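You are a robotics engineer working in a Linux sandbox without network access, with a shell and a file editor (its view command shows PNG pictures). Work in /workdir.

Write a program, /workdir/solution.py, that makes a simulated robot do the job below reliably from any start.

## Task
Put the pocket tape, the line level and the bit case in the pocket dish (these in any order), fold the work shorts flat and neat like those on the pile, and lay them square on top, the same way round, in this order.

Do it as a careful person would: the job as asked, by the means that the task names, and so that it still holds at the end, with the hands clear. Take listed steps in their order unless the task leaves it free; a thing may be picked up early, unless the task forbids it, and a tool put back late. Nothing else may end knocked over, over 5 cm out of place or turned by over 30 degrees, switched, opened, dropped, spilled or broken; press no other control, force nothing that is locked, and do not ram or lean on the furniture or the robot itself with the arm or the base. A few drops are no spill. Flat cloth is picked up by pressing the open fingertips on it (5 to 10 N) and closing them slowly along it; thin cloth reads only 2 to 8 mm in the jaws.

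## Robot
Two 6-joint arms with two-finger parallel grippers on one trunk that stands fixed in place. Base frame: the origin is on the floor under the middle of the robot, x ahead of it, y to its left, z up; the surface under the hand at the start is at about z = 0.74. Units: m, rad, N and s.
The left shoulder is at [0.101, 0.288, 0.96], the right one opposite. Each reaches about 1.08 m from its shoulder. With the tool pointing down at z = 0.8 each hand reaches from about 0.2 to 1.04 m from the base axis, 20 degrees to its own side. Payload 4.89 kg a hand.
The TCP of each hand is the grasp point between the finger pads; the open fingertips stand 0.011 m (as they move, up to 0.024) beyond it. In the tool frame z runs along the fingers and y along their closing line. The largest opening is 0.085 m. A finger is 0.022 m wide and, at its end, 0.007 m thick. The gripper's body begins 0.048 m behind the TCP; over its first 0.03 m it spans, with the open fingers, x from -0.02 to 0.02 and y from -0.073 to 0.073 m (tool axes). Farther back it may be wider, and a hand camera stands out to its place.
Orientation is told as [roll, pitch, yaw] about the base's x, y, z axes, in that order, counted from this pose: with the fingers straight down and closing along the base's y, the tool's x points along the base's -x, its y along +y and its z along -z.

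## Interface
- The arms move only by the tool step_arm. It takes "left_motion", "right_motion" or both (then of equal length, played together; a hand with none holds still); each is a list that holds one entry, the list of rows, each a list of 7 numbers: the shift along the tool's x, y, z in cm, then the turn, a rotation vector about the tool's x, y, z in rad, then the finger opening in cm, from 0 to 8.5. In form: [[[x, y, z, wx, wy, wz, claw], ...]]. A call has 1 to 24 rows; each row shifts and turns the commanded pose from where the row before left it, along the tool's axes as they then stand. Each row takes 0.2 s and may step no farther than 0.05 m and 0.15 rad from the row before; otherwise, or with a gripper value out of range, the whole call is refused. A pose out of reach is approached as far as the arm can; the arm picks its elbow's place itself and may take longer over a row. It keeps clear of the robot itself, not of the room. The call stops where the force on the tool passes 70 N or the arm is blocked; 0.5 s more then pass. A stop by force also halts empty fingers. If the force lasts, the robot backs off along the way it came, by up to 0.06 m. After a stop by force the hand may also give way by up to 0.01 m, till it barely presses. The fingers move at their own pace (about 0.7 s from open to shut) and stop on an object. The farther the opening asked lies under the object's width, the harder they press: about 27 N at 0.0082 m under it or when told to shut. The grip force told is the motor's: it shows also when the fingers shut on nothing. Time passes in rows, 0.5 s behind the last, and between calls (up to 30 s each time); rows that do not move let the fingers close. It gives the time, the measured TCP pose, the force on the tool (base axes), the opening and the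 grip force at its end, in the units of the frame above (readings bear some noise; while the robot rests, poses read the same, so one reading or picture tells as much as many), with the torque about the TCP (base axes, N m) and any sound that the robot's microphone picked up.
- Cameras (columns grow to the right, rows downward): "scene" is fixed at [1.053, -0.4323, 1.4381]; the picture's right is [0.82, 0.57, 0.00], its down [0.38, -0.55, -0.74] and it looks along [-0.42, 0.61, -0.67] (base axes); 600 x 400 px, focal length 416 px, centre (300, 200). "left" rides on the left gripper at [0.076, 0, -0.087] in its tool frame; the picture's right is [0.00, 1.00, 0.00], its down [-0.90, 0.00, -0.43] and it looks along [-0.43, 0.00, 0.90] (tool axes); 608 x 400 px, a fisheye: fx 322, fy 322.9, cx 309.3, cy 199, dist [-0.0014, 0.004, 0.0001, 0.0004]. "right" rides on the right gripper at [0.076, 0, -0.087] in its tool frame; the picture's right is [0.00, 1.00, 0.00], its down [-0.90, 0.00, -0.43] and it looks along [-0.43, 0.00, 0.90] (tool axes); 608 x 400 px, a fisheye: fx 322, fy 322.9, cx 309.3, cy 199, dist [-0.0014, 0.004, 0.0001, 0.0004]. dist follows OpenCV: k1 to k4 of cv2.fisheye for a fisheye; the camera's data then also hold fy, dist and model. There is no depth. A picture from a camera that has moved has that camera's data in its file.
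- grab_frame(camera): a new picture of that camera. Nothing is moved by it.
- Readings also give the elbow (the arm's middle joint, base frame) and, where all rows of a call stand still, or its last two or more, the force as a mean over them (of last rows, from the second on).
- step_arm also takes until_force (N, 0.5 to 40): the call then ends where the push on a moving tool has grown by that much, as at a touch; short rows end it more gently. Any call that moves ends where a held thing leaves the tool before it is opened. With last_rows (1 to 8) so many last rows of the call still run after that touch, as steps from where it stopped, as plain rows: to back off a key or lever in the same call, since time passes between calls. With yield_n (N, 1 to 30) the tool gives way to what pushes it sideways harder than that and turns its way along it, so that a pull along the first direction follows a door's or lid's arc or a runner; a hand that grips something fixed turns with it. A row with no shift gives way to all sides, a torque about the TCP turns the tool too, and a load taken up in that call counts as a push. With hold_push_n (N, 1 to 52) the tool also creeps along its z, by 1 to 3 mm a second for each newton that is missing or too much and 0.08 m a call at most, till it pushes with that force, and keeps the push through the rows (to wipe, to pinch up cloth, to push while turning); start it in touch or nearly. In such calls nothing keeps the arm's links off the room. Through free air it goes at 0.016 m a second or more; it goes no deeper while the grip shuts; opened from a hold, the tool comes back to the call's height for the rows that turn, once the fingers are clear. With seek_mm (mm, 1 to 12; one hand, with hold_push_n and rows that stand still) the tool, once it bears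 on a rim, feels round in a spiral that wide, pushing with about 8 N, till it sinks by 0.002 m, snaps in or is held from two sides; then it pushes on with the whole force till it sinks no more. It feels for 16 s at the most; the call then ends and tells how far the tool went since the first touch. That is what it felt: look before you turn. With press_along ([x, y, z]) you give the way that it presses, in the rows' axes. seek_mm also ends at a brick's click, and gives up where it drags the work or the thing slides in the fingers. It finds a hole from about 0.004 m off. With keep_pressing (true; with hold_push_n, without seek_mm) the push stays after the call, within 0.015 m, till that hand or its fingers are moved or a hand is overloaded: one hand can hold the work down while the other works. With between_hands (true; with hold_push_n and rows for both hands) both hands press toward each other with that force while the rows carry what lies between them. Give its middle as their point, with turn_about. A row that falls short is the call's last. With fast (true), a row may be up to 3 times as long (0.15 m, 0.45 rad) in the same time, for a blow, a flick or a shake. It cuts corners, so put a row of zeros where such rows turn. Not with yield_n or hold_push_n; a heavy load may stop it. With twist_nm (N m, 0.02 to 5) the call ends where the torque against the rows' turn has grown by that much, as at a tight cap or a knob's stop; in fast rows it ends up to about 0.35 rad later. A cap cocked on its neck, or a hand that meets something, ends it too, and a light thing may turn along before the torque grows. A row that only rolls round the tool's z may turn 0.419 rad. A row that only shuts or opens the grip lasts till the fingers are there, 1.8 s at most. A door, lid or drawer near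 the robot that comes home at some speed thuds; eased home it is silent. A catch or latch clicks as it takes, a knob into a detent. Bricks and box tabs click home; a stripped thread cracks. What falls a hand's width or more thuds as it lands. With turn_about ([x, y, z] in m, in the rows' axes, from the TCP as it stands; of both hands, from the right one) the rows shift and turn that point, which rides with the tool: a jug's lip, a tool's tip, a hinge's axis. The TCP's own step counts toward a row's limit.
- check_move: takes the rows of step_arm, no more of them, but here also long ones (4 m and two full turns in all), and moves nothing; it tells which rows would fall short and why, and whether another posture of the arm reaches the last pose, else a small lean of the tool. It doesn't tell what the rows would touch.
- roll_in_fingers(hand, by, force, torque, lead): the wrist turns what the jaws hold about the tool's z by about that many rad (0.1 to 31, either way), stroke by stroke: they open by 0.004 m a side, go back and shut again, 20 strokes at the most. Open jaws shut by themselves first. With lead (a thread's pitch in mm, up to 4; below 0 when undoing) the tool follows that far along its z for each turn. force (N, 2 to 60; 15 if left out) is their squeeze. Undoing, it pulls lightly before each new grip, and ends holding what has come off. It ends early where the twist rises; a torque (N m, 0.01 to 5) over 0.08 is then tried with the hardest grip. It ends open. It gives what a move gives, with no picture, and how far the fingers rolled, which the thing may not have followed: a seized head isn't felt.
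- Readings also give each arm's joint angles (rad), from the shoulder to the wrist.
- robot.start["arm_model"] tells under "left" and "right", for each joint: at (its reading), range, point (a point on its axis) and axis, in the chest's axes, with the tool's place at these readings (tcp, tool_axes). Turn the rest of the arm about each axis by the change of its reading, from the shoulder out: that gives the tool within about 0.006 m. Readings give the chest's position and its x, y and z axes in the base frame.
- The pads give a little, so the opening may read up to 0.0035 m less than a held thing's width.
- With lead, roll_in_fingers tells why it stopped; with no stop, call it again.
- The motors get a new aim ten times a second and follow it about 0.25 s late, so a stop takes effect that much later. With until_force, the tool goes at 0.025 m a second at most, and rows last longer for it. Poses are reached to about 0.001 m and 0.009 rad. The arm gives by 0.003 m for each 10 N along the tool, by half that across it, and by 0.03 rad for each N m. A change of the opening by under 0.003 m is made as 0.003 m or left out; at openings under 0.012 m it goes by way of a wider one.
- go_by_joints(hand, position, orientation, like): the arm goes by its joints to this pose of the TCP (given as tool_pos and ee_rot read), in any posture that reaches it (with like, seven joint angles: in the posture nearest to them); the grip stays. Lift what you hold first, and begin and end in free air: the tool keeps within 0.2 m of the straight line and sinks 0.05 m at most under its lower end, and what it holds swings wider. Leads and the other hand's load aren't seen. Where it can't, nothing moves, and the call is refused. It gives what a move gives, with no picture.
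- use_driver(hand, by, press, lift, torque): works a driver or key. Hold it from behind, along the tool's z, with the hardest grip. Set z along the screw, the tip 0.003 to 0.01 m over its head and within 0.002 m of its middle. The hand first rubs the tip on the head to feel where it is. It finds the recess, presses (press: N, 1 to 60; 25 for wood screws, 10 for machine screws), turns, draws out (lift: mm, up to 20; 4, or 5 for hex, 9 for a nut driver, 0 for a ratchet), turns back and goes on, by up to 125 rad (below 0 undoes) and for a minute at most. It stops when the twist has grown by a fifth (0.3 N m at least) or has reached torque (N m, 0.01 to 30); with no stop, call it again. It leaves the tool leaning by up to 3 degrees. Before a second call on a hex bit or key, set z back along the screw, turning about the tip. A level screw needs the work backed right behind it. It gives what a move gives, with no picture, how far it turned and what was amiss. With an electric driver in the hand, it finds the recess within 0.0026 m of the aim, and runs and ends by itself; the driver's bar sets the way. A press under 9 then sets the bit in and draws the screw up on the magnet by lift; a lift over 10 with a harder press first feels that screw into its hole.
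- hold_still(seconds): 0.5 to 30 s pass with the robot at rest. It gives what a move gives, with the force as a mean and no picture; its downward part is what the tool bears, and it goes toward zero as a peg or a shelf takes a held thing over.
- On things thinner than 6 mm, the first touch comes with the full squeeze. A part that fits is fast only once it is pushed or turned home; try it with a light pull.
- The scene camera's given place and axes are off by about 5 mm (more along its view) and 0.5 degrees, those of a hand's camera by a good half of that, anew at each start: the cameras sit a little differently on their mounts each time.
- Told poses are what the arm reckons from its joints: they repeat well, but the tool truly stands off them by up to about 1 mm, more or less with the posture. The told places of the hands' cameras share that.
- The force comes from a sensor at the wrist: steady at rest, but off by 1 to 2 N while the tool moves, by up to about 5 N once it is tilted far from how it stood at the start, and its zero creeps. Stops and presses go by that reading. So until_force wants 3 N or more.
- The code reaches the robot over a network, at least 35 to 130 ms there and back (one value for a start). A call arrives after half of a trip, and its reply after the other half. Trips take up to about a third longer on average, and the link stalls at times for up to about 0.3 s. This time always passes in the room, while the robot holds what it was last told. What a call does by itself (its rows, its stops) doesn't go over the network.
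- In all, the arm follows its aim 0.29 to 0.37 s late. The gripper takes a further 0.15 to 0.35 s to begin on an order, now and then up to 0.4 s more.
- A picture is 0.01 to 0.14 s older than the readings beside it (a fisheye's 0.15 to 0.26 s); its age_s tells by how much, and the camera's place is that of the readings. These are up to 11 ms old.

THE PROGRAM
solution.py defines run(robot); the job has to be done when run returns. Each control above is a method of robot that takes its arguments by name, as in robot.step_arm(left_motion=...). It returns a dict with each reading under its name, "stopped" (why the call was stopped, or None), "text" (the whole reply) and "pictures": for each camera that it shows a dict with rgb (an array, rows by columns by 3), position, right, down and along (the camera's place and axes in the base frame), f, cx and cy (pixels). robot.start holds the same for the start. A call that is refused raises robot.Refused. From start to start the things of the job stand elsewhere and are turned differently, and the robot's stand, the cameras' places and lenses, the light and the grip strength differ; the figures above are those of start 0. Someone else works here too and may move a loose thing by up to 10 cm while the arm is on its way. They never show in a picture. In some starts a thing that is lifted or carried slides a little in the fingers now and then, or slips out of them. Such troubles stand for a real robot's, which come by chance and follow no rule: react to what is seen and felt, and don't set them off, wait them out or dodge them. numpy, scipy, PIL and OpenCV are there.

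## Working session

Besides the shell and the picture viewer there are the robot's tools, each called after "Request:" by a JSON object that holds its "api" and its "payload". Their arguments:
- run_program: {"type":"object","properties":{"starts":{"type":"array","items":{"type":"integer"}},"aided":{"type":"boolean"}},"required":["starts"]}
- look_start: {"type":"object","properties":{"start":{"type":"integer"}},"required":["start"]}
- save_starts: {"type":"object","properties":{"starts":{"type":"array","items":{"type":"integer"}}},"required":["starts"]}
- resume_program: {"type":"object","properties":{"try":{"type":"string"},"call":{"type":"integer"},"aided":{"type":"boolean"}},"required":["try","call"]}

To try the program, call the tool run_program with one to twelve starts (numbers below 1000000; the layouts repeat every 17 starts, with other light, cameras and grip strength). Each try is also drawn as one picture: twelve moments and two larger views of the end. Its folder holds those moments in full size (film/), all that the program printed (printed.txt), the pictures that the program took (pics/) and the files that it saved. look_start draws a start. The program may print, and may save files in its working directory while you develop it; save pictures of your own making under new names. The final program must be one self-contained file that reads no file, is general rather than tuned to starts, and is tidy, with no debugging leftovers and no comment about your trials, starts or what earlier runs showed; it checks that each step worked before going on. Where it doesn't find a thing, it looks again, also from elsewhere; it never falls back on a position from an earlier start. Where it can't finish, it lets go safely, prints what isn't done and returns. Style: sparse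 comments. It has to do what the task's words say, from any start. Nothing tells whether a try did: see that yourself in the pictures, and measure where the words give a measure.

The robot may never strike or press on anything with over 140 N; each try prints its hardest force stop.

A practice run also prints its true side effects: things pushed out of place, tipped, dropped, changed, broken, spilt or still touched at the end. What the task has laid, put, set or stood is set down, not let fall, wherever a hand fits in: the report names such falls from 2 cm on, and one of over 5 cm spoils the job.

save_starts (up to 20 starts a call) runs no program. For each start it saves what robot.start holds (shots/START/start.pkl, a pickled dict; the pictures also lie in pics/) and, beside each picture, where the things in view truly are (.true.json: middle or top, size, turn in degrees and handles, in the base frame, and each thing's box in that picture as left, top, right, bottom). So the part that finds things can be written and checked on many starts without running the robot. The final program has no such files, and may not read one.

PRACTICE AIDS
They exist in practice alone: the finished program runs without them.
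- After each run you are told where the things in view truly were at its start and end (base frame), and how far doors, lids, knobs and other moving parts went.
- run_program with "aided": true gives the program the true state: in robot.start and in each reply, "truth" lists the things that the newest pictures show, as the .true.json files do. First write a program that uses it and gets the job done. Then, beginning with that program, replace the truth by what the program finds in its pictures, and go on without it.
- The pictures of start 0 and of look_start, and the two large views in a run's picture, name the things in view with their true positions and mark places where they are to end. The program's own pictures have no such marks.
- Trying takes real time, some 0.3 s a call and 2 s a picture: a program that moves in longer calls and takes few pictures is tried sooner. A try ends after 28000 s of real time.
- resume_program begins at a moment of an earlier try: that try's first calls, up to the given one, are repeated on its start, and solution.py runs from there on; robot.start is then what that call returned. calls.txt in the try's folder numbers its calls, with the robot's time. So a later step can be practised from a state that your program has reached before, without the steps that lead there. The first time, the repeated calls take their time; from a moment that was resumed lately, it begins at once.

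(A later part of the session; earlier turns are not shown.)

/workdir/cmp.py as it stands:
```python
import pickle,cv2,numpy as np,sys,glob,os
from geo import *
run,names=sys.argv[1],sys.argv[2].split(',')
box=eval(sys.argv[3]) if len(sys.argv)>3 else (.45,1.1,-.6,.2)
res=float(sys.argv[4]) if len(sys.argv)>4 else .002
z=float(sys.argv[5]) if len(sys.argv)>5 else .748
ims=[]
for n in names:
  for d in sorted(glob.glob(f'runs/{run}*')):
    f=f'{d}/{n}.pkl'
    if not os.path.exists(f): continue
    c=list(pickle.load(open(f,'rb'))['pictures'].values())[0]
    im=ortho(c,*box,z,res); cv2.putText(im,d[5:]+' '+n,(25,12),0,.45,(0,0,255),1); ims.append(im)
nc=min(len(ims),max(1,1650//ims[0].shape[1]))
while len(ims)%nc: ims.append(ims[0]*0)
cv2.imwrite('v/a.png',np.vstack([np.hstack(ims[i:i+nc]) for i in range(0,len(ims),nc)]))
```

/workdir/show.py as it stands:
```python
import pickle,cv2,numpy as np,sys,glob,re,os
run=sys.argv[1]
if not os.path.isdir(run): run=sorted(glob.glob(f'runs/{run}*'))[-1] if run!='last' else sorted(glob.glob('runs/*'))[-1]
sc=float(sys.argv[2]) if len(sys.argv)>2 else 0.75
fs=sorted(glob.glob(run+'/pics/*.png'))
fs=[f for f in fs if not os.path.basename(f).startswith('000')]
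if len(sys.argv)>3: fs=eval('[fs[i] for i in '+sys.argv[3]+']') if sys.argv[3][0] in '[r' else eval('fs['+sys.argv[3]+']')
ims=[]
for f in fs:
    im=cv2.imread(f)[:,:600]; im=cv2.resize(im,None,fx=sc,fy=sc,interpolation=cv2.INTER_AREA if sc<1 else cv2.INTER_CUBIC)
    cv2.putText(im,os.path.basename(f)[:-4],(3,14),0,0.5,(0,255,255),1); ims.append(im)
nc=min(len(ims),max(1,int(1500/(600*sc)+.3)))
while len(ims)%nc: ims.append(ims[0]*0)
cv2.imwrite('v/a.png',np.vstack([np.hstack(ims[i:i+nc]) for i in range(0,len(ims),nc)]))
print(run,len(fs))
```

Request:
{"api": "run_program", "payload": {"starts": [1,10,26,6,8,7], "aided": true}}

```text
start 1: the program ran to its end; ended at 77 s after 26 calls; force stops 0; side effects: none; picture: runs/008_start1/film.png
truly, at the start (base frame, m): pocket tape middle [0.722, 0.221, 0.752], turned 10.0 degrees; dish top [0.869, 0.304, 0.744], turned -72.0 degrees; line level middle [0.711, 0.303, 0.749], turned -30.0 degrees; bit case middle [0.737, 0.435, 0.749], turned 79.0 degrees; work shorts middle [0.858, -0.14, 0.743], its own corners (two of the hem, then the upper outer ends) [[0.62, 0.177, 0.747], [0.62, -0.457, 0.746], [1.1, -0.338, 0.747], [1.099, 0.055, 0.751]], the middle of its top edge [1.1, -0.14, 0.742], 100% lying open; pocket dish middle [0.869, 0.304, 0.755], turned -72.0 degrees
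truly, at the end (base frame, m): pocket tape middle [0.722, 0.221, 0.752], turned 10.0 degrees; dish top [0.869, 0.304, 0.744], turned -72.0 degrees; line level middle [0.711, 0.303, 0.749], turned -30.0 degrees; bit case middle [0.737, 0.435, 0.749], turned 79.0 degrees; work shorts middle [0.845, -0.255, 0.759], its own corners (two of the hem, then the upper outer ends) [[1.035, -0.303, 0.744], [0.631, -0.302, 0.744], [0.768, -0.359, 0.742], [0.795, -0.268, 0.753]], the middle of its top edge [0.948, -0.379, 0.743], 31% lying open; pocket dish middle [0.869, 0.304, 0.755], turned -72.0 degrees
1 0.05 None 8.5 -1.3 7 8
pinch 3 12.9 l:z0.7658 F7.8 op0.0 r:z0.9007 F-1.7 op60.3 
off left [-0.0002 -0.0049 -0.0113] []
off right [-0.0237 -0.0424  0.0215] []
STOP stopped in row 4 (left hand): the held thing left the tool; the commanded pose is now the measured one
pinch 7 24.6 l:z0.7783 F-1.9 op0.0 r:z0.7692 F8.3 op8.1 
up 8 28.5 l:z1.0593 F-2.3 op0.0 r:z1.0595 F-2.9 op6.5 
laid 11 35.6 l:z0.7788 F-0.5 op0.0 r:z0.7767 F0.8 op6.5 
  half call 13 [[.87,-.2,.743],[.624,-.423,.746],[.793,-.411,.746],[.755,-.336,.759]] [.937,-.3,.755] .823
line [ 0.849 -0.051] [ 0.636 -0.103]
pinch 16 50.1 l:z0.7642 F8.3 op0.0 r:z0.8389 F-1.1 op69.9 
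pinch 18 60.5 l:z0.7642 F7.8 op0.0 r:z0.7673 F7.7 op2.9 
up2 19 63.1 l:z1.0417 F-0.7 op0.0 r:z1.0382 F-1.9 op2.1 
laid2 23 70.6 l:z0.7816 F-0.7 op0.0 r:z0.7853 F0.9 op2.1 
  folded call 26 [[1.035,-.303,.744],[.631,-.302,.744],[.768,-.359,.742],[.795,-.268,.753]] [.948,-.379,.743] .822
end 26 77.0 l:z0.9476 F-0.6 op85.3 r:z1.0808 F0.0 op85.3

start 10: the program ran to its end; ended at 85 s after 29 calls; force stops 0; side effects: none; picture: runs/008_start10/film.png
truly, at the start (base frame, m): pocket tape middle [0.637, 0.377, 0.752], turned 68.0 degrees; dish top [0.849, 0.261, 0.744], turned -117.0 degrees; line level middle [0.624, 0.256, 0.749], turned 88.0 degrees; bit case middle [0.68, 0.188, 0.749], turned 18.0 degrees; work shorts middle [0.858, -0.19, 0.743], its own corners (two of the hem, then the upper outer ends) [[0.62, 0.127, 0.747], [0.62, -0.507, 0.746], [1.1, -0.388, 0.747], [1.099, 0.005, 0.751]], the middle of its top edge [1.1, -0.19, 0.742], 100% lying open
truly, at the end (base frame, m): pocket tape middle [0.637, 0.377, 0.752], turned 68.0 degrees; dish top [0.849, 0.261, 0.744], turned -117.0 degrees; line level middle [0.624, 0.256, 0.749], turned 88.0 degrees; bit case middle [0.68, 0.188, 0.749], turned 18.0 degrees; work shorts middle [0.802, -0.244, 0.75], its own corners (two of the hem, then the upper outer ends) [[0.961, -0.291, 0.758], [0.949, -0.35, 0.742], [0.966, -0.191, 0.76], [0.949, -0.184, 0.742]], the middle of its top edge [0.84, -0.043, 0.754], 33% lying open; pocket dish middle [0.849, 0.261, 0.755], turned -117.0 degrees
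10 0.04 2 6 -1.3 7 10
pinch 3 10.8 l:z0.7667 F5.9 op20.0 r:z0.9001 F0.1 op60.4 
pinch 6 23.4 l:z0.7666 F7.1 op6.8 r:z0.9002 F0.2 op60.4 
pinch 10 36.5 l:z0.7877 F-1.5 op3.6 r:z0.7689 F7.9 op8.0 
up 11 39.7 l:z1.0572 F-2.1 op4.0 r:z1.0593 F-1.2 op6.8 
laid 14 47.2 l:z0.777 F0.0 op3.6 r:z0.7782 F0.1 op6.8 
  half call 16 [[.597,.055,.741],[.548,.041,.729],[.752,-.406,.754],[.764,-.395,.742]] [.94,-.358,.754] .772
line [ 0.862 -0.103] [ 0.646 -0.145]
pinch 19 61.6 l:z0.7696 F10.0 op8.0 r:z0.8404 F0.1 op70.4 
pinch 21 68.0 l:z0.7696 F10.1 op7.6 r:z0.7716 F10.7 op8.0 
up2 22 70.8 l:z1.0385 F-1.2 op6.8 r:z1.039 F0.1 op6.8 
laid2 26 78.3 l:z0.7832 F-1.1 op6.4 r:z0.7851 F1.9 op6.8 
  folded call 29 [[.961,-.291,.758],[.949,-.35,.742],[.966,-.191,.76],[.949,-.184,.742]] [.84,-.043,.754] .79
end 29 84.7 l:z0.95 F0.1 op85.2 r:z1.0804 F-0.3 op84.8

start 26: the program ran to its end; ended at 83 s after 29 calls; force stops 0; side effects: none; picture: runs/008_start26/film.png
truly, at the start (base frame, m): pocket tape middle [0.74, 0.167, 0.752], turned 41.0 degrees; dish top [0.956, 0.234, 0.744], turned -89.0 degrees; line level middle [0.738, 0.287, 0.749], turned 111.0 degrees; bit case middle [0.639, 0.171, 0.749], turned -25.0 degrees; work shorts middle [0.858, -0.19, 0.743], its own corners (two of the hem, then the upper outer ends) [[0.62, 0.127, 0.747], [0.62, -0.507, 0.746], [1.1, -0.388, 0.747], [1.099, 0.005, 0.751]], the middle of its top edge [1.1, -0.19, 0.742], 100% lying open
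truly, at the end (base frame, m): pocket tape middle [0.74, 0.167, 0.752], turned 41.0 degrees; dish top [0.956, 0.234, 0.744], turned -89.0 degrees; line level middle [0.738, 0.287, 0.749], turned 111.0 degrees; bit case middle [0.639, 0.171, 0.749], turned -25.0 degrees; work shorts middle [0.897, -0.295, 0.756], its own corners (two of the hem, then the upper outer ends) [[0.894, -0.377, 0.742], [0.832, -0.347, 0.741], [1.05, -0.367, 0.759], [1.052, -0.352, 0.744]], the middle of its top edge [1.0, -0.276, 0.741], 26% lying open; pocket dish middle [0.956, 0.234, 0.755], turned -89.0 degrees
26 0.04 2 8 -1.57 8.5 10
pinch 3 10.6 l:z0.7659 F6.1 op17.1 r:z0.9001 F0.1 op60.4 
pinch 6 24.6 l:z0.7661 F8.1 op4.9 r:z0.9002 F0.1 op60.4 
pinch 10 38.4 l:z0.7888 F-0.4 op3.4 r:z0.7697 F7.5 op6.5 
up 11 41.2 l:z1.0577 F-2.1 op3.4 r:z1.0577 F-1.9 op6.1 
laid 14 48.5 l:z0.7791 F0.1 op3.4 r:z0.7787 F0.4 op6.1 
  half call 16 [[.628,.115,.741],[.609,.114,.762],[.691,-.372,.76],[.702,-.369,.744]] [.884,-.373,.754] .77
line [ 0.881 -0.106] [ 0.662 -0.083]
off left [-0.0006  0.0001  0.0207] ['left hand out of reach, approached as far as the arm can: row 2 (row 2: the arm would meet the other arm; short by 0.022 m and 0.0 rad)']
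pinch 19 60.1 l:z0.7784 F0.7 op66.1 r:z0.8361 F0.0 op85.1 
pinch 21 65.6 l:z0.7788 F-0.2 op66.1 r:z0.7705 F10.7 op10.6 
up2 22 68.5 l:z1.0436 F0.3 op0.0 r:z1.0386 F-2.3 op7.6 
laid2 26 76.2 l:z0.7836 F0.1 op0.0 r:z0.7825 F3.1 op7.2 
  folded call 29 [[.894,-.377,.742],[.832,-.347,.741],[1.05,-.367,.759],[1.052,-.352,.744]] [1.0,-.276,.741] .787
end 29 82.7 l:z0.9498 F0.0 op84.7 r:z1.0801 F0.1 op85.1

start 6: the program ran to its end; ended at 76 s after 26 calls; force stops 0; side effects: none; picture: runs/008_start6/film.png
truly, at the start (base frame, m): pocket tape middle [0.858, 0.43, 0.752], turned -127.0 degrees; dish top [0.901, 0.25, 0.744], turned -83.0 degrees; line level middle [0.747, 0.335, 0.749], turned 70.0 degrees; bit case middle [0.624, 0.287, 0.749], turned 172.0 degrees; work shorts middle [0.858, -0.14, 0.743], its own corners (two of the hem, then the upper outer ends) [[0.62, 0.177, 0.747], [0.62, -0.457, 0.746], [1.1, -0.338, 0.747], [1.099, 0.055, 0.751]], the middle of its top edge [1.1, -0.14, 0.742], 100% lying open
truly, at the end (base frame, m): pocket tape middle [0.858, 0.43, 0.752], turned -127.0 degrees; dish top [0.901, 0.25, 0.744], turned -83.0 degrees; line level middle [0.747, 0.335, 0.749], turned 70.0 degrees; bit case middle [0.624, 0.287, 0.749], turned 172.0 degrees; work shorts middle [0.862, -0.256, 0.76], its own corners (two of the hem, then the upper outer ends) [[0.877, -0.175, 0.791], [0.631, -0.295, 0.743], [0.834, -0.402, 0.745], [0.792, -0.324, 0.743]], the middle of its top edge [0.975, -0.286, 0.745], 28% lying open; pocket dish middle [0.901, 0.25, 0.755], turned -83.0 degrees
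6 0.1 None 8.5 -1.3 8.5 8
pinch 3 17.6 l:z0.7666 F8.2 op0.0 r:z0.9001 F-0.6 op60.5 
off left [-0.0002 -0.0019 -0.007 ] []
off right [-0.013  -0.0234  0.012 ] []
STOP stopped in row 5 (left hand): the held thing left the tool; the commanded pose is now the measured one
pinch 7 31.0 l:z0.7835 F1.5 op0.0 r:z0.7673 F8.1 op6.7 
up 8 33.9 l:z1.0597 F0.1 op0.0 r:z1.0595 F-3.2 op6.5 
laid 11 41.9 l:z0.78 F-0.1 op0.0 r:z0.7769 F0.5 op6.5 
  half call 13 [[.851,-.139,.744],[.625,-.425,.743],[.82,-.41,.746],[.767,-.338,.743]] [.934,-.266,.76] .807
line [ 0.844 -0.027] [ 0.63  -0.078]
STOP stopped in row 7 (left hand): the held thing left the tool; the commanded pose is now the measured one
pinch 16 54.4 l:z0.763 F0.5 op37.7 r:z0.8333 F-0.6 op85.2 stopped in row 7 (left hand): the held thing left the tool; the commanded pose is now the measured one
pinch 18 59.9 l:z0.763 F-0.2 op37.7 r:z0.768 F7.9 op1.7 
up2 19 62.6 l:z1.0438 F-0.6 op0.0 r:z1.0391 F-3.2 op1.7 
laid2 23 69.9 l:z0.7834 F0.2 op0.0 r:z0.7855 F0.4 op1.7 
  folded call 26 [[.877,-.175,.791],[.631,-.295,.743],[.834,-.402,.745],[.792,-.324,.743]] [.975,-.286,.745] .809
end 26 76.4 l:z0.95 F-0.2 op84.7 r:z1.0803 F-0.7 op85.2

start 8: the program ran to its end; ended at 88 s after 29 calls; force stops 0; side effects: none; picture: runs/008_start8/film.png
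truly, at the start (base frame, m): pocket tape middle [0.652, 0.387, 0.752], turned 39.0 degrees; dish top [0.959, 0.355, 0.744], turned -72.0 degrees; line level middle [0.772, 0.4, 0.749], turned -32.0 degrees; bit case middle [0.725, 0.302, 0.749], turned -115.0 degrees; work shorts middle [0.858, -0.09, 0.743], its own corners (two of the hem, then the upper outer ends) [[0.62, 0.227, 0.747], [0.62, -0.407, 0.746], [1.1, -0.288, 0.747], [1.099, 0.105, 0.751]], the middle of its top edge [1.1, -0.09, 0.742], 100% lying open
truly, at the end (base frame, m): pocket tape middle [0.652, 0.387, 0.752], turned 39.0 degrees; dish top [0.959, 0.355, 0.744], turned -72.0 degrees; line level middle [0.772, 0.4, 0.749], turned -32.0 degrees; bit case middle [0.725, 0.302, 0.749], turned -115.0 degrees; work shorts middle [0.805, -0.136, 0.75], its own corners (two of the hem, then the upper outer ends) [[0.949, -0.175, 0.756], [0.947, -0.246, 0.741], [0.977, -0.093, 0.75], [0.956, -0.06, 0.742]], the middle of its top edge [0.864, 0.053, 0.769], 34% lying open
8 0.06 3 6 -1.57 6 10
pinch 3 9.8 l:z0.7664 F5.9 op27.5 r:z0.9005 F-0.6 op60.5 
pinch 6 22.3 l:z0.7668 F7.8 op5.9 r:z0.9006 F-0.3 op60.5 
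pinch 10 36.1 l:z0.7867 F-1.2 op4.9 r:z0.7678 F7.9 op6.5 
up 11 39.2 l:z1.0564 F-2.1 op3.6 r:z1.059 F-1.8 op5.2 
laid 14 46.4 l:z0.7792 F0.3 op3.6 r:z0.7775 F2.0 op5.2 
  half call 16 [[.663,.218,.741],[.592,.212,.742],[.691,-.272,.753],[.708,-.261,.741]] [.879,-.269,.757] .772
line [ 0.872 -0.   ] [0.653 0.015]
pinch 19 60.5 l:z0.7686 F10.3 op10.8 r:z0.8407 F0.0 op60.5 
pinch 21 70.4 l:z0.7686 F9.9 op10.4 r:z0.769 F10.4 op7.9 
up2 22 73.2 l:z1.0401 F-1.8 op4.0 r:z1.0385 F-2.0 op6.8 
laid2 26 81.1 l:z0.7839 F-0.6 op4.0 r:z0.7827 F0.9 op6.8 
  folded call 29 [[.949,-.175,.756],[.947,-.246,.741],[.977,-.093,.75],[.956,-.06,.742]] [.864,.053,.769] .783
end 29 87.6 l:z0.9494 F-0.7 op85.1 r:z1.0778 F0.0 op85.1

start 7: the program ran to its end; ended at 88 s after 29 calls; force stops 0; side effects: none; picture: runs/008_start7/film.png
truly, at the start (base frame, m): pocket tape middle [0.685, 0.25, 0.752], turned 74.0 degrees; dish top [0.893, 0.253, 0.744], turned -65.0 degrees; line level middle [0.724, 0.326, 0.749], turned -10.0 degrees; bit case middle [0.62, 0.162, 0.749], turned 69.0 degrees; work shorts middle [0.858, -0.19, 0.743], its own corners (two of the hem, then the upper outer ends) [[0.62, 0.127, 0.746], [0.62, -0.507, 0.746], [1.1, -0.388, 0.747], [1.099, 0.005, 0.75]], the middle of its top edge [1.1, -0.19, 0.742], 100% lying open; pocket dish middle [0.893, 0.253, 0.755], turned -65.0 degrees
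truly, at the end (base frame, m): pocket tape middle [0.685, 0.25, 0.752], turned 74.0 degrees; dish top [0.893, 0.253, 0.744], turned -65.0 degrees; line level middle [0.724, 0.326, 0.749], turned -10.0 degrees; bit case middle [0.62, 0.162, 0.749], turned 69.0 degrees; work shorts middle [0.791, -0.255, 0.752], its own corners (two of the hem, then the upper outer ends) [[0.939, -0.299, 0.754], [0.91, -0.371, 0.743], [0.966, -0.204, 0.761], [0.948, -0.198, 0.742]], the middle of its top edge [0.842, -0.055, 0.755], 31% lying open; pocket dish middle [0.893, 0.253, 0.755], turned -65.0 degrees
7 0.04 2 6 -1.0 8 12
pinch 3 11.3 l:z0.7657 F6.6 op18.4 r:z0.9003 F0.2 op60.5 
pinch 6 24.2 l:z0.7659 F7.0 op6.0 r:z0.9003 F0.6 op60.5 
pinch 10 33.6 l:z0.7873 F-0.1 op3.9 r:z0.7692 F8.2 op8.7 
up 11 37.4 l:z1.0565 F-1.0 op3.9 r:z1.0585 F-0.9 op8.5 
laid 14 45.7 l:z0.7801 F0.6 op3.9 r:z0.7783 F-0.2 op8.0 
  half call 16 [[.569,-.033,.711],[.525,-.059,.696],[.828,-.427,.762],[.834,-.413,.741]] [.992,-.332,.753] .776
line [ 0.848 -0.104] [ 0.654 -0.208]
pinch 19 61.8 l:z0.7671 F12.0 op8.5 r:z0.8366 F0.4 op80.0 
pinch 21 70.0 l:z0.7671 F11.6 op8.5 r:z0.7705 F12.9 op8.7 
up2 22 73.0 l:z1.039 F-1.8 op7.1 r:z1.04 F-1.3 op7.1 
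laid2 26 80.5 l:z0.7845 F-0.2 op4.8 r:z0.7847 F3.6 op7.1 
  folded call 29 [[.939,-.299,.754],[.91,-.371,.743],[.966,-.204,.761],[.948,-.198,.742]] [.842,-.055,.755] .801
end 29 87.5 l:z0.9502 F-0.1 op85.1 r:z1.0778 F-0.4 op85.1
```

```bash
cd /workdir && python3 cmp.py 008 half "(.5,1.1,-.55,.3)" .0016 .75 && cp v/a.png v/b.png && python3 cmp.py 008 folded "(.5,1.1,-.55,.2)" .0015 .755
```

```text
(no output)
```

View /workdir/v/b.png

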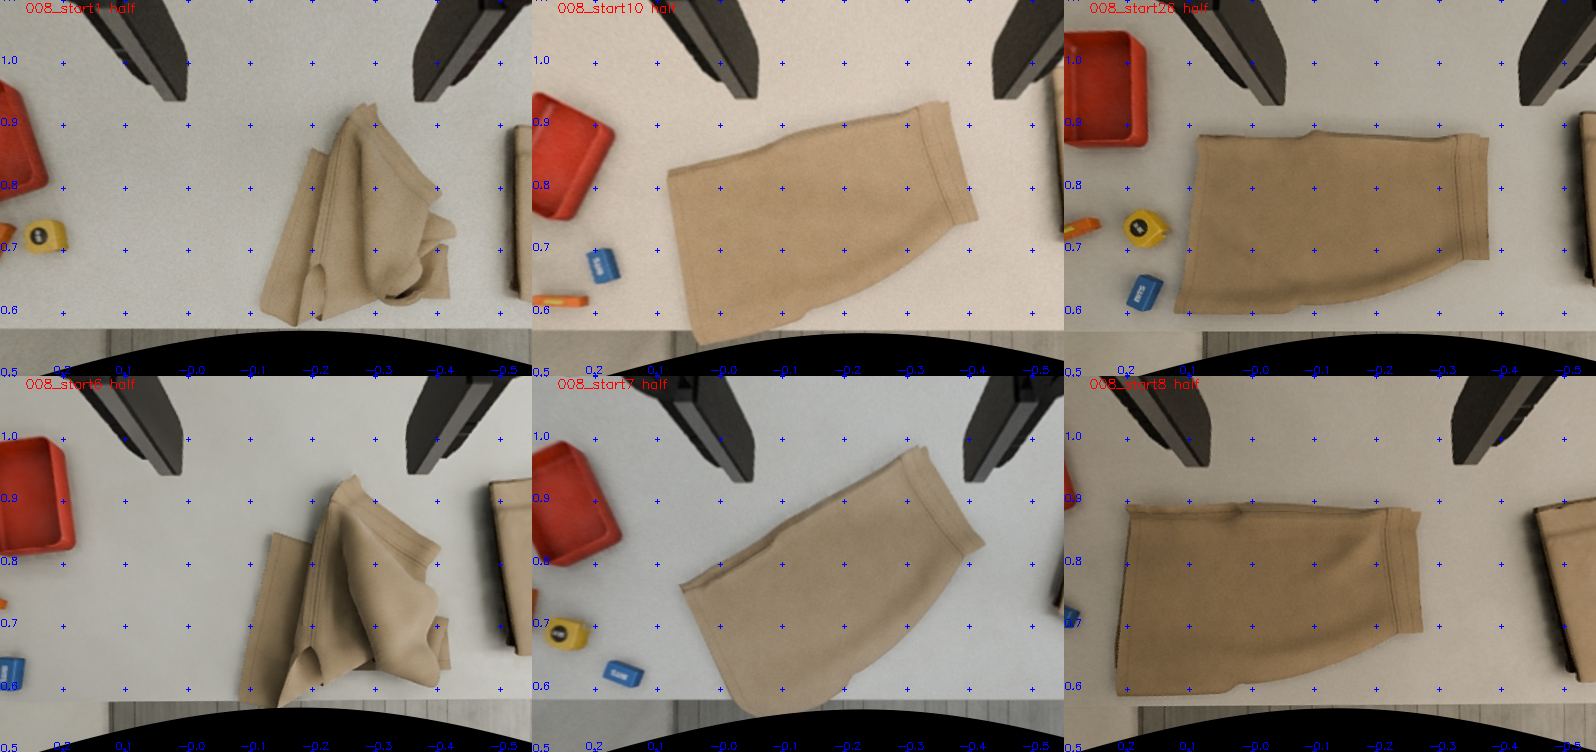

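View /workdir/v/a.png

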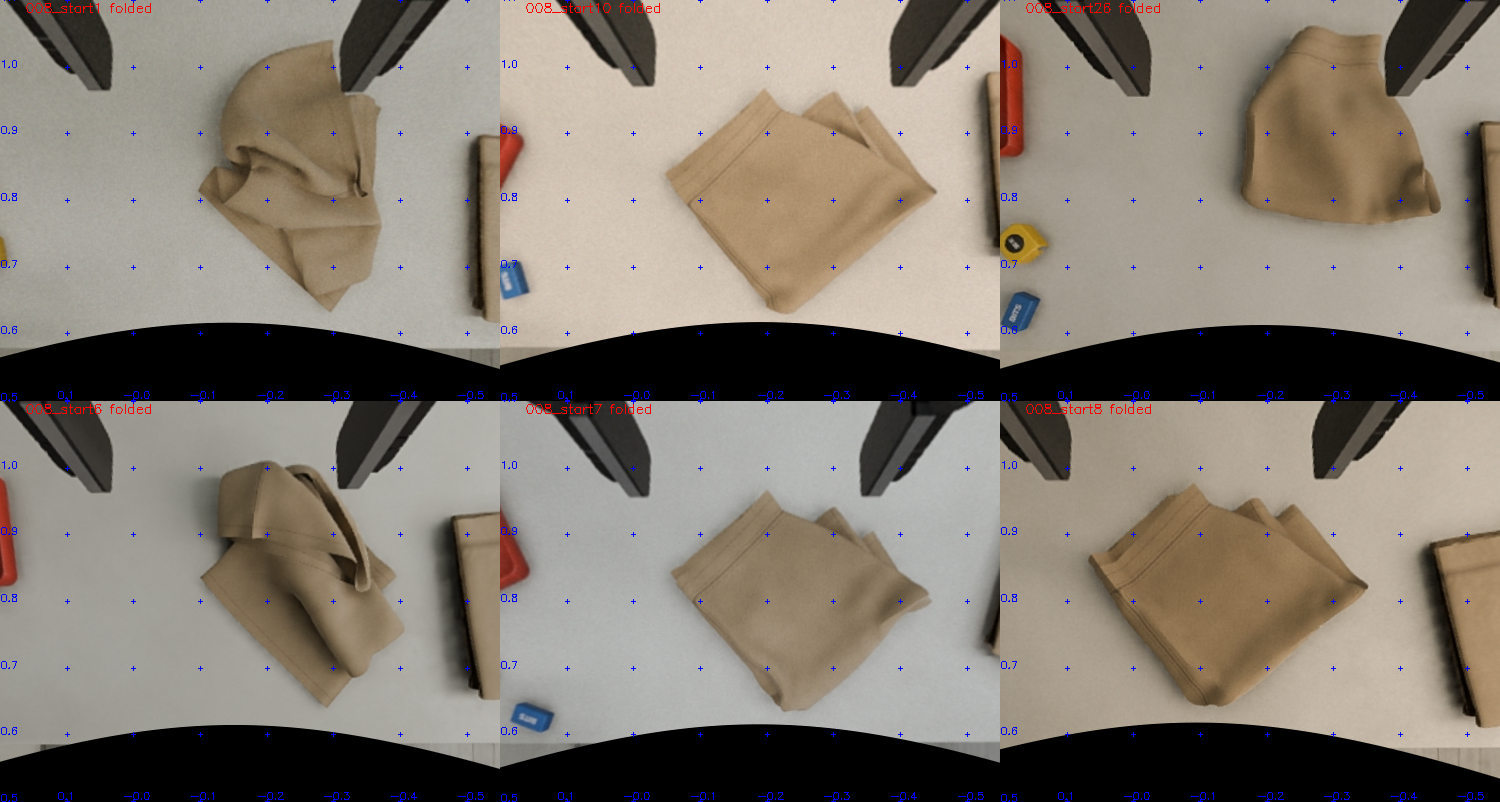

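```bash
cd /workdir
ls runs/008_start10/pics runs/008_start10/film; python3 - <<'E'
import cv2,numpy as np,glob
fs=sorted(glob.glob('/workdir/runs/008_start10/film/*'))
ims=[cv2.resize(cv2.imread(f),(540,360)) for f in fs[:12]]
while len(ims)%3: ims.append(ims[0]*0)
cv2.imwrite('/workdir/v/b.png',np.vstack([np.hstack(ims[i:i+3]) for i in range(0,len(ims),3)]))
E
python3 show.py runs/008_start10 0.85
```

```text
runs/008_start10/film:
00_0s.png
01_7s.png
02_13s.png
03_37s.png
04_40s.png
05_47s.png
06_55s.png
07_62s.png
08_68s.png
09_74s.png
10_82s.png
11_85s.png

runs/008_start10/pics:
000_left.json
000_left.png
000_right.json
000_right.png
000_scene.json
000_scene.png
010_left.json
010_left.png
016_scene.json
016_scene.png
021_right.json
021_right.png
031_scene.json
031_scene.png
033_scene.json
033_scene.png
038_right.json
038_right.png
runs/008_start10 6
```

View /workdir/v/a.png

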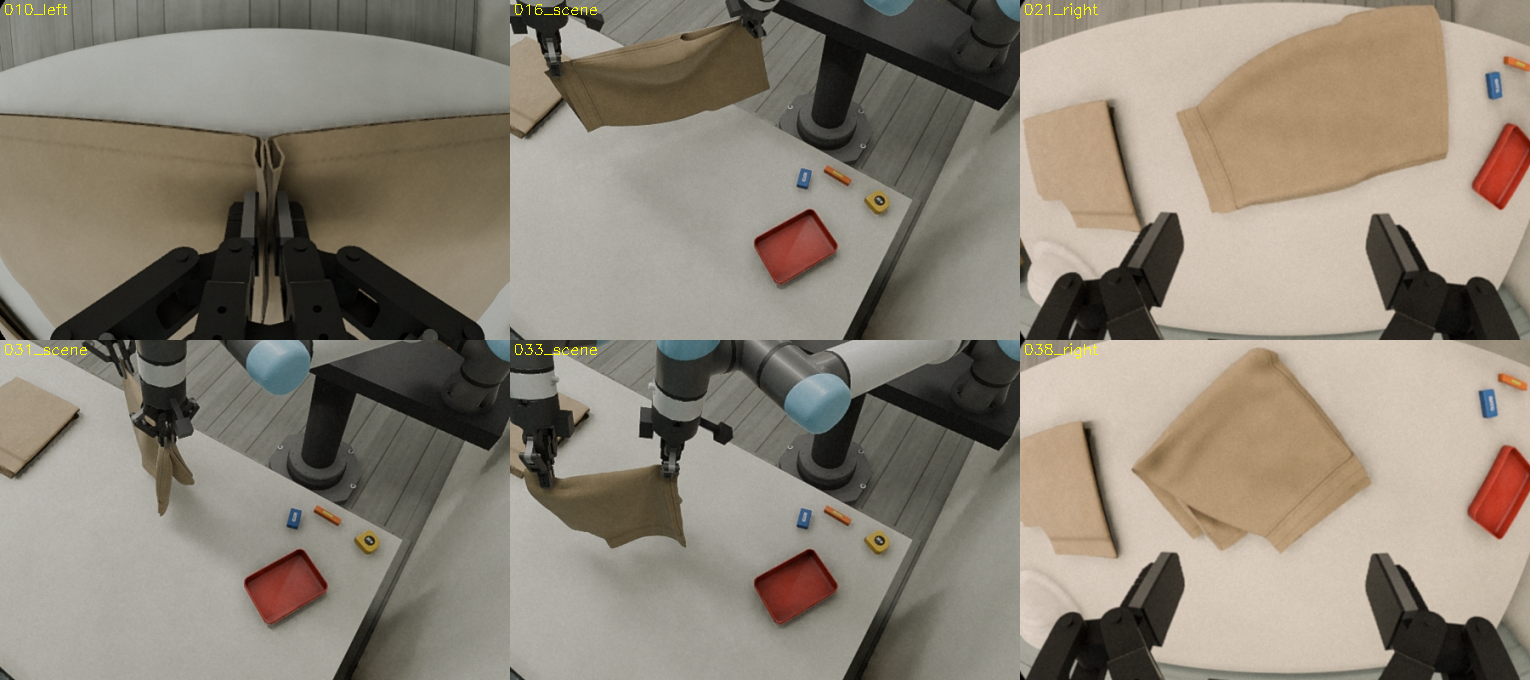

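View /workdir/v/b.png

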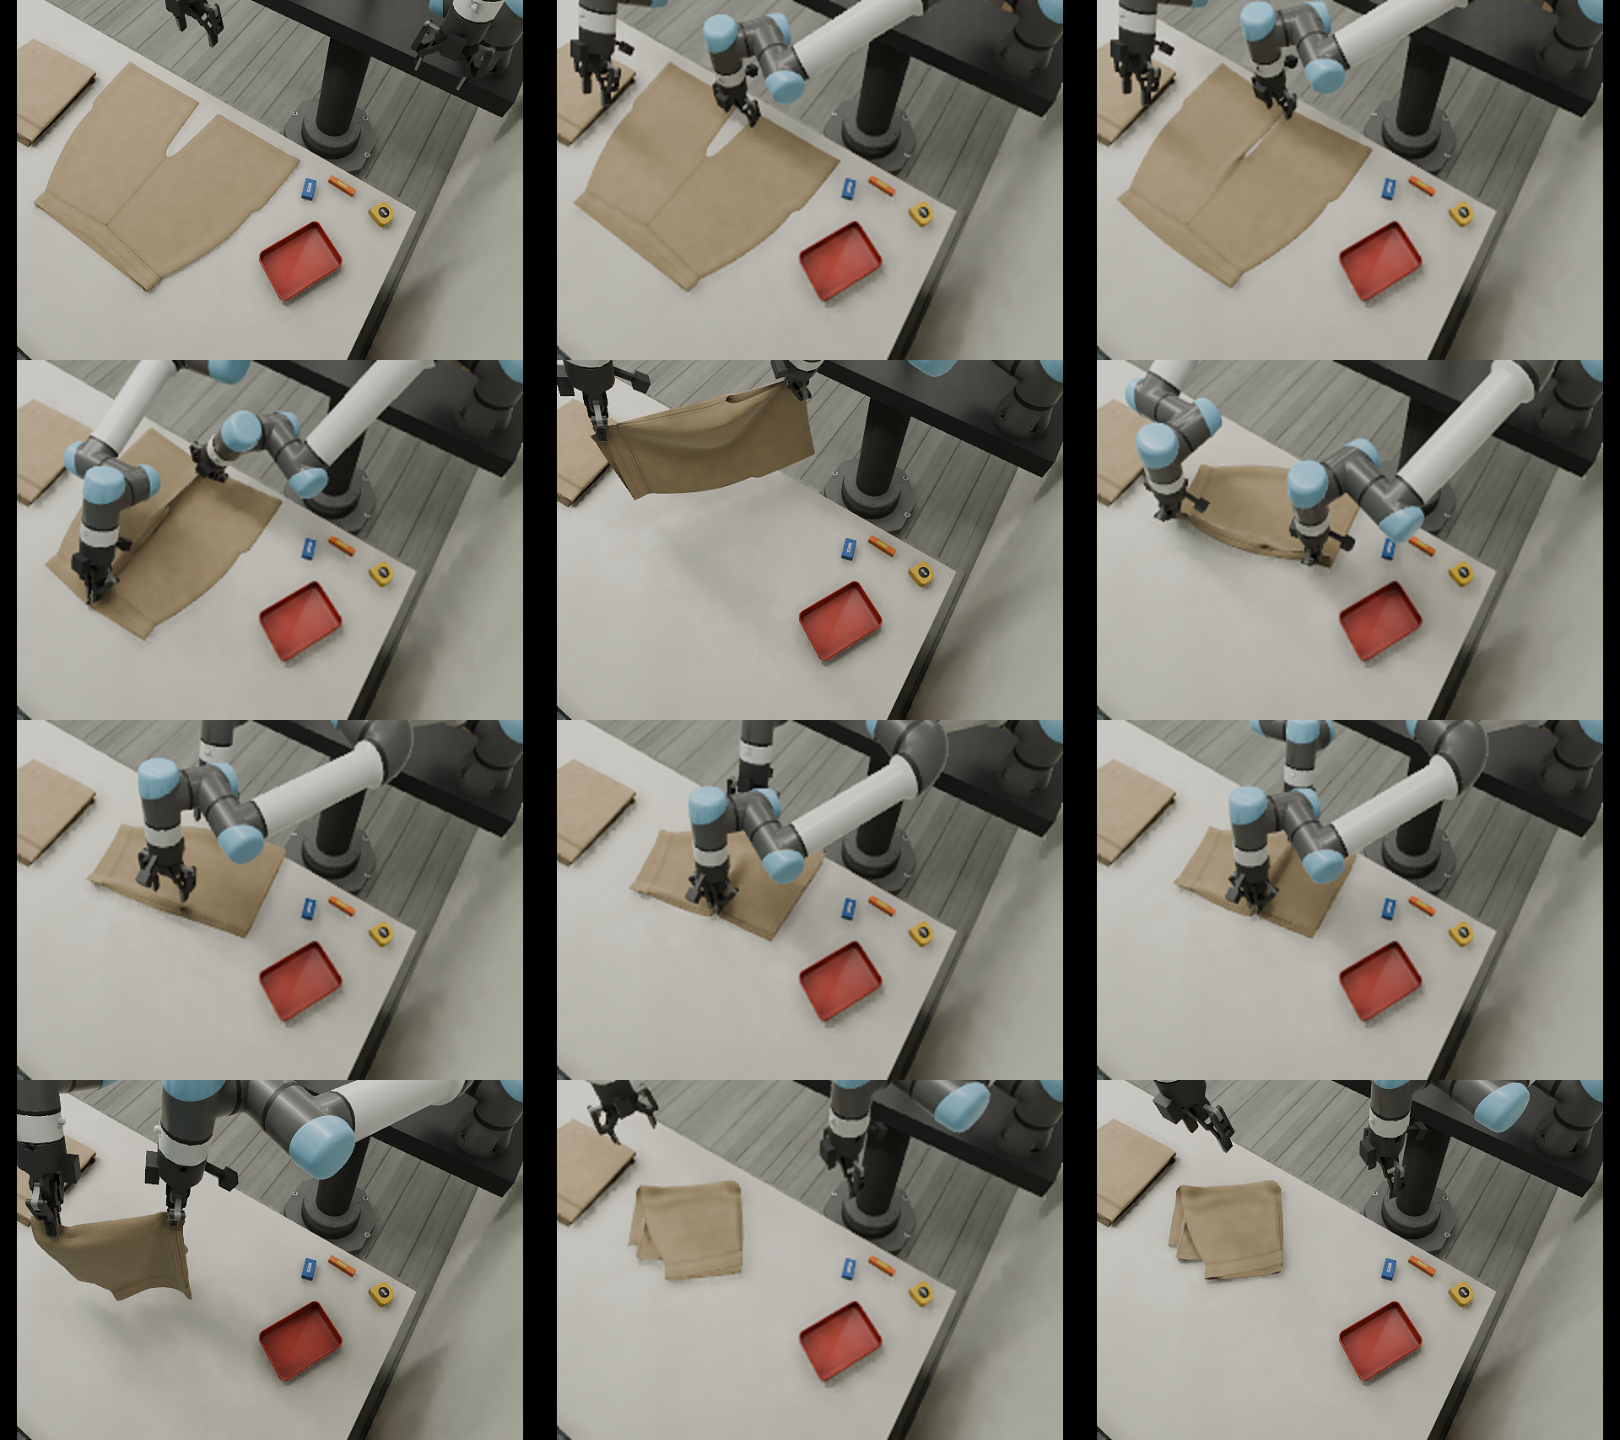

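```bash
cd /workdir && python3 - <<'E'
import cv2,numpy as np,glob
ims=[]
for s in (7,8,10,26):
    im=cv2.imread(glob.glob(f'runs/008_start{s}/pics/021_right.png')[0])[0:290,160:560]
    ims.append(cv2.resize(im,None,fx=2,fy=2,interpolation=cv2.INTER_CUBIC))
cv2.imwrite('v/a.png',np.vstack([np.hstack(ims[i:i+2]) for i in (0,2)]))
ims=[]
for s in (7,8,10,26):
    ims.append(cv2.imread(glob.glob(f'runs/008_start{s}/pics/010_left.png')[0]))
cv2.imwrite('v/b.png',np.vstack([np.hstack(ims[i:i+2]) for i in (0,2)]))
E
```

```text
(no output)
```

View /workdir/v/a.png

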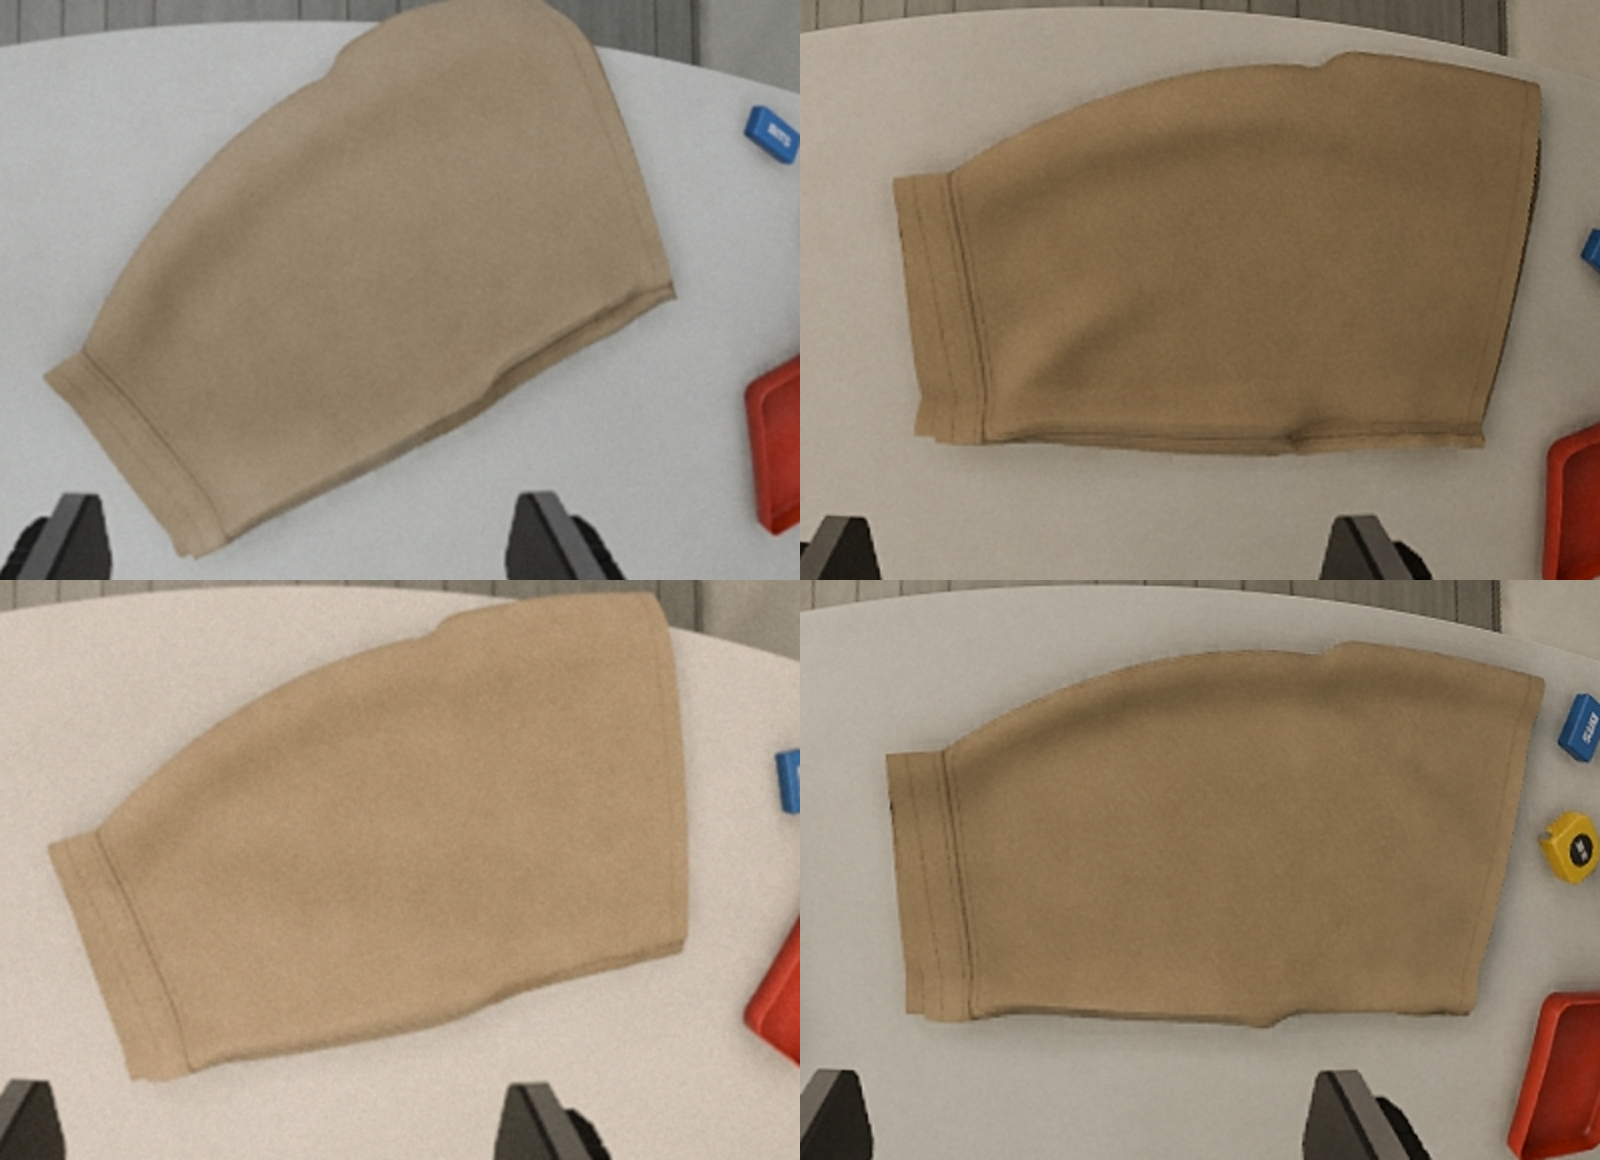

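View /workdir/v/b.png

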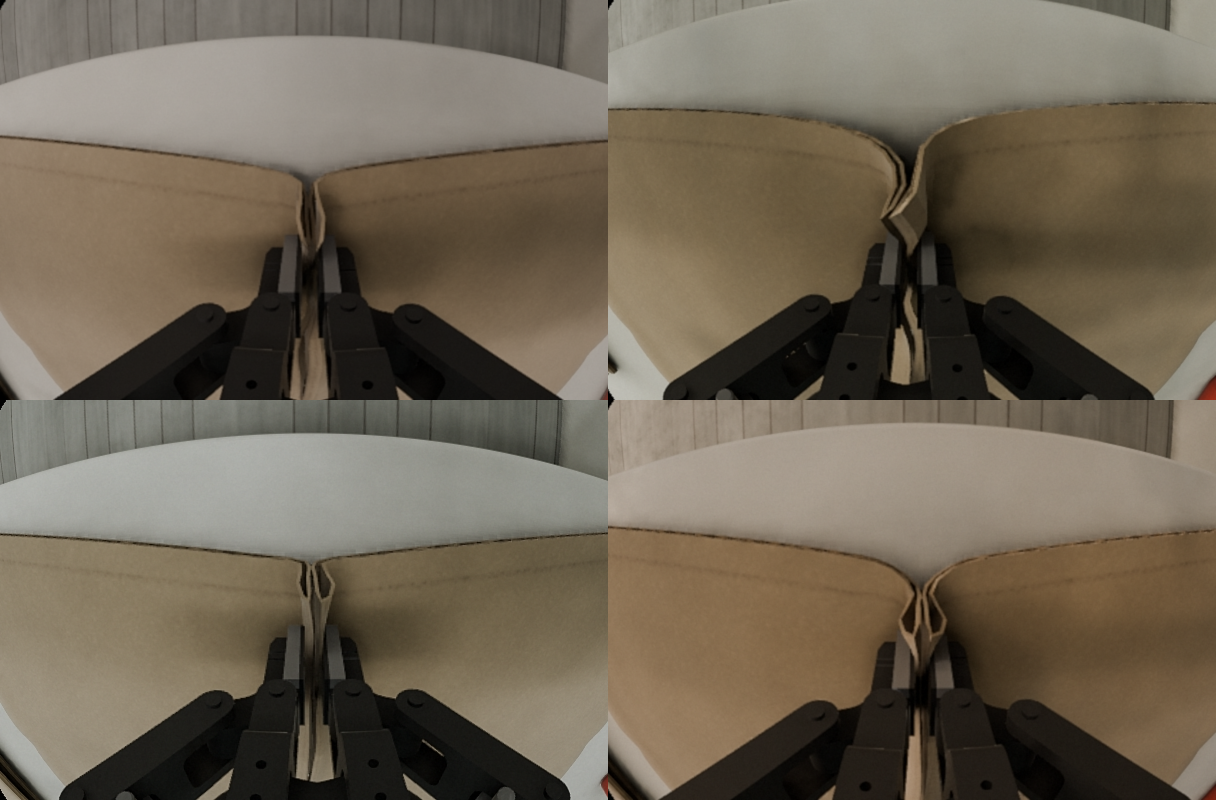

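```bash
cd /workdir && cut -c1-150 runs/008_start10/calls.txt; python3 - <<'E'
import pickle,glob
for s in (1,10,26,6,8,7):
    r=pickle.load(open(f'runs/008_start{s}/half.pkl','rb'))
    print(s,[t for t in r['truth'] if t['name']=='folded shorts'])
E
```

```text
1 4.3 s step_arm
2 6.7 s step_arm
3 10.8 s step_arm
4 12.8 s step_arm
5 14.0 s step_arm
6 23.4 s step_arm
7 23.5 s grab_frame
8 25.4 s step_arm
9 27.3 s step_arm
10 36.5 s step_arm
11 39.7 s step_arm
12 39.8 s grab_frame
13 42.9 s step_arm
14 47.2 s step_arm
15 51.4 s step_arm
16 51.5 s grab_frame
17 55.0 s step_arm
18 56.2 s step_arm
19 61.6 s step_arm
20 62.8 s step_arm
21 68.0 s step_arm
22 70.8 s step_arm
23 70.9 s grab_frame
24 74.2 s step_arm
25 74.3 s grab_frame
26 78.3 s step_arm
27 82.1 s step_arm
28 84.7 s step_arm
29 84.8 s grab_frame
1 []
10 []
26 []
6 []
8 []
7 []
```

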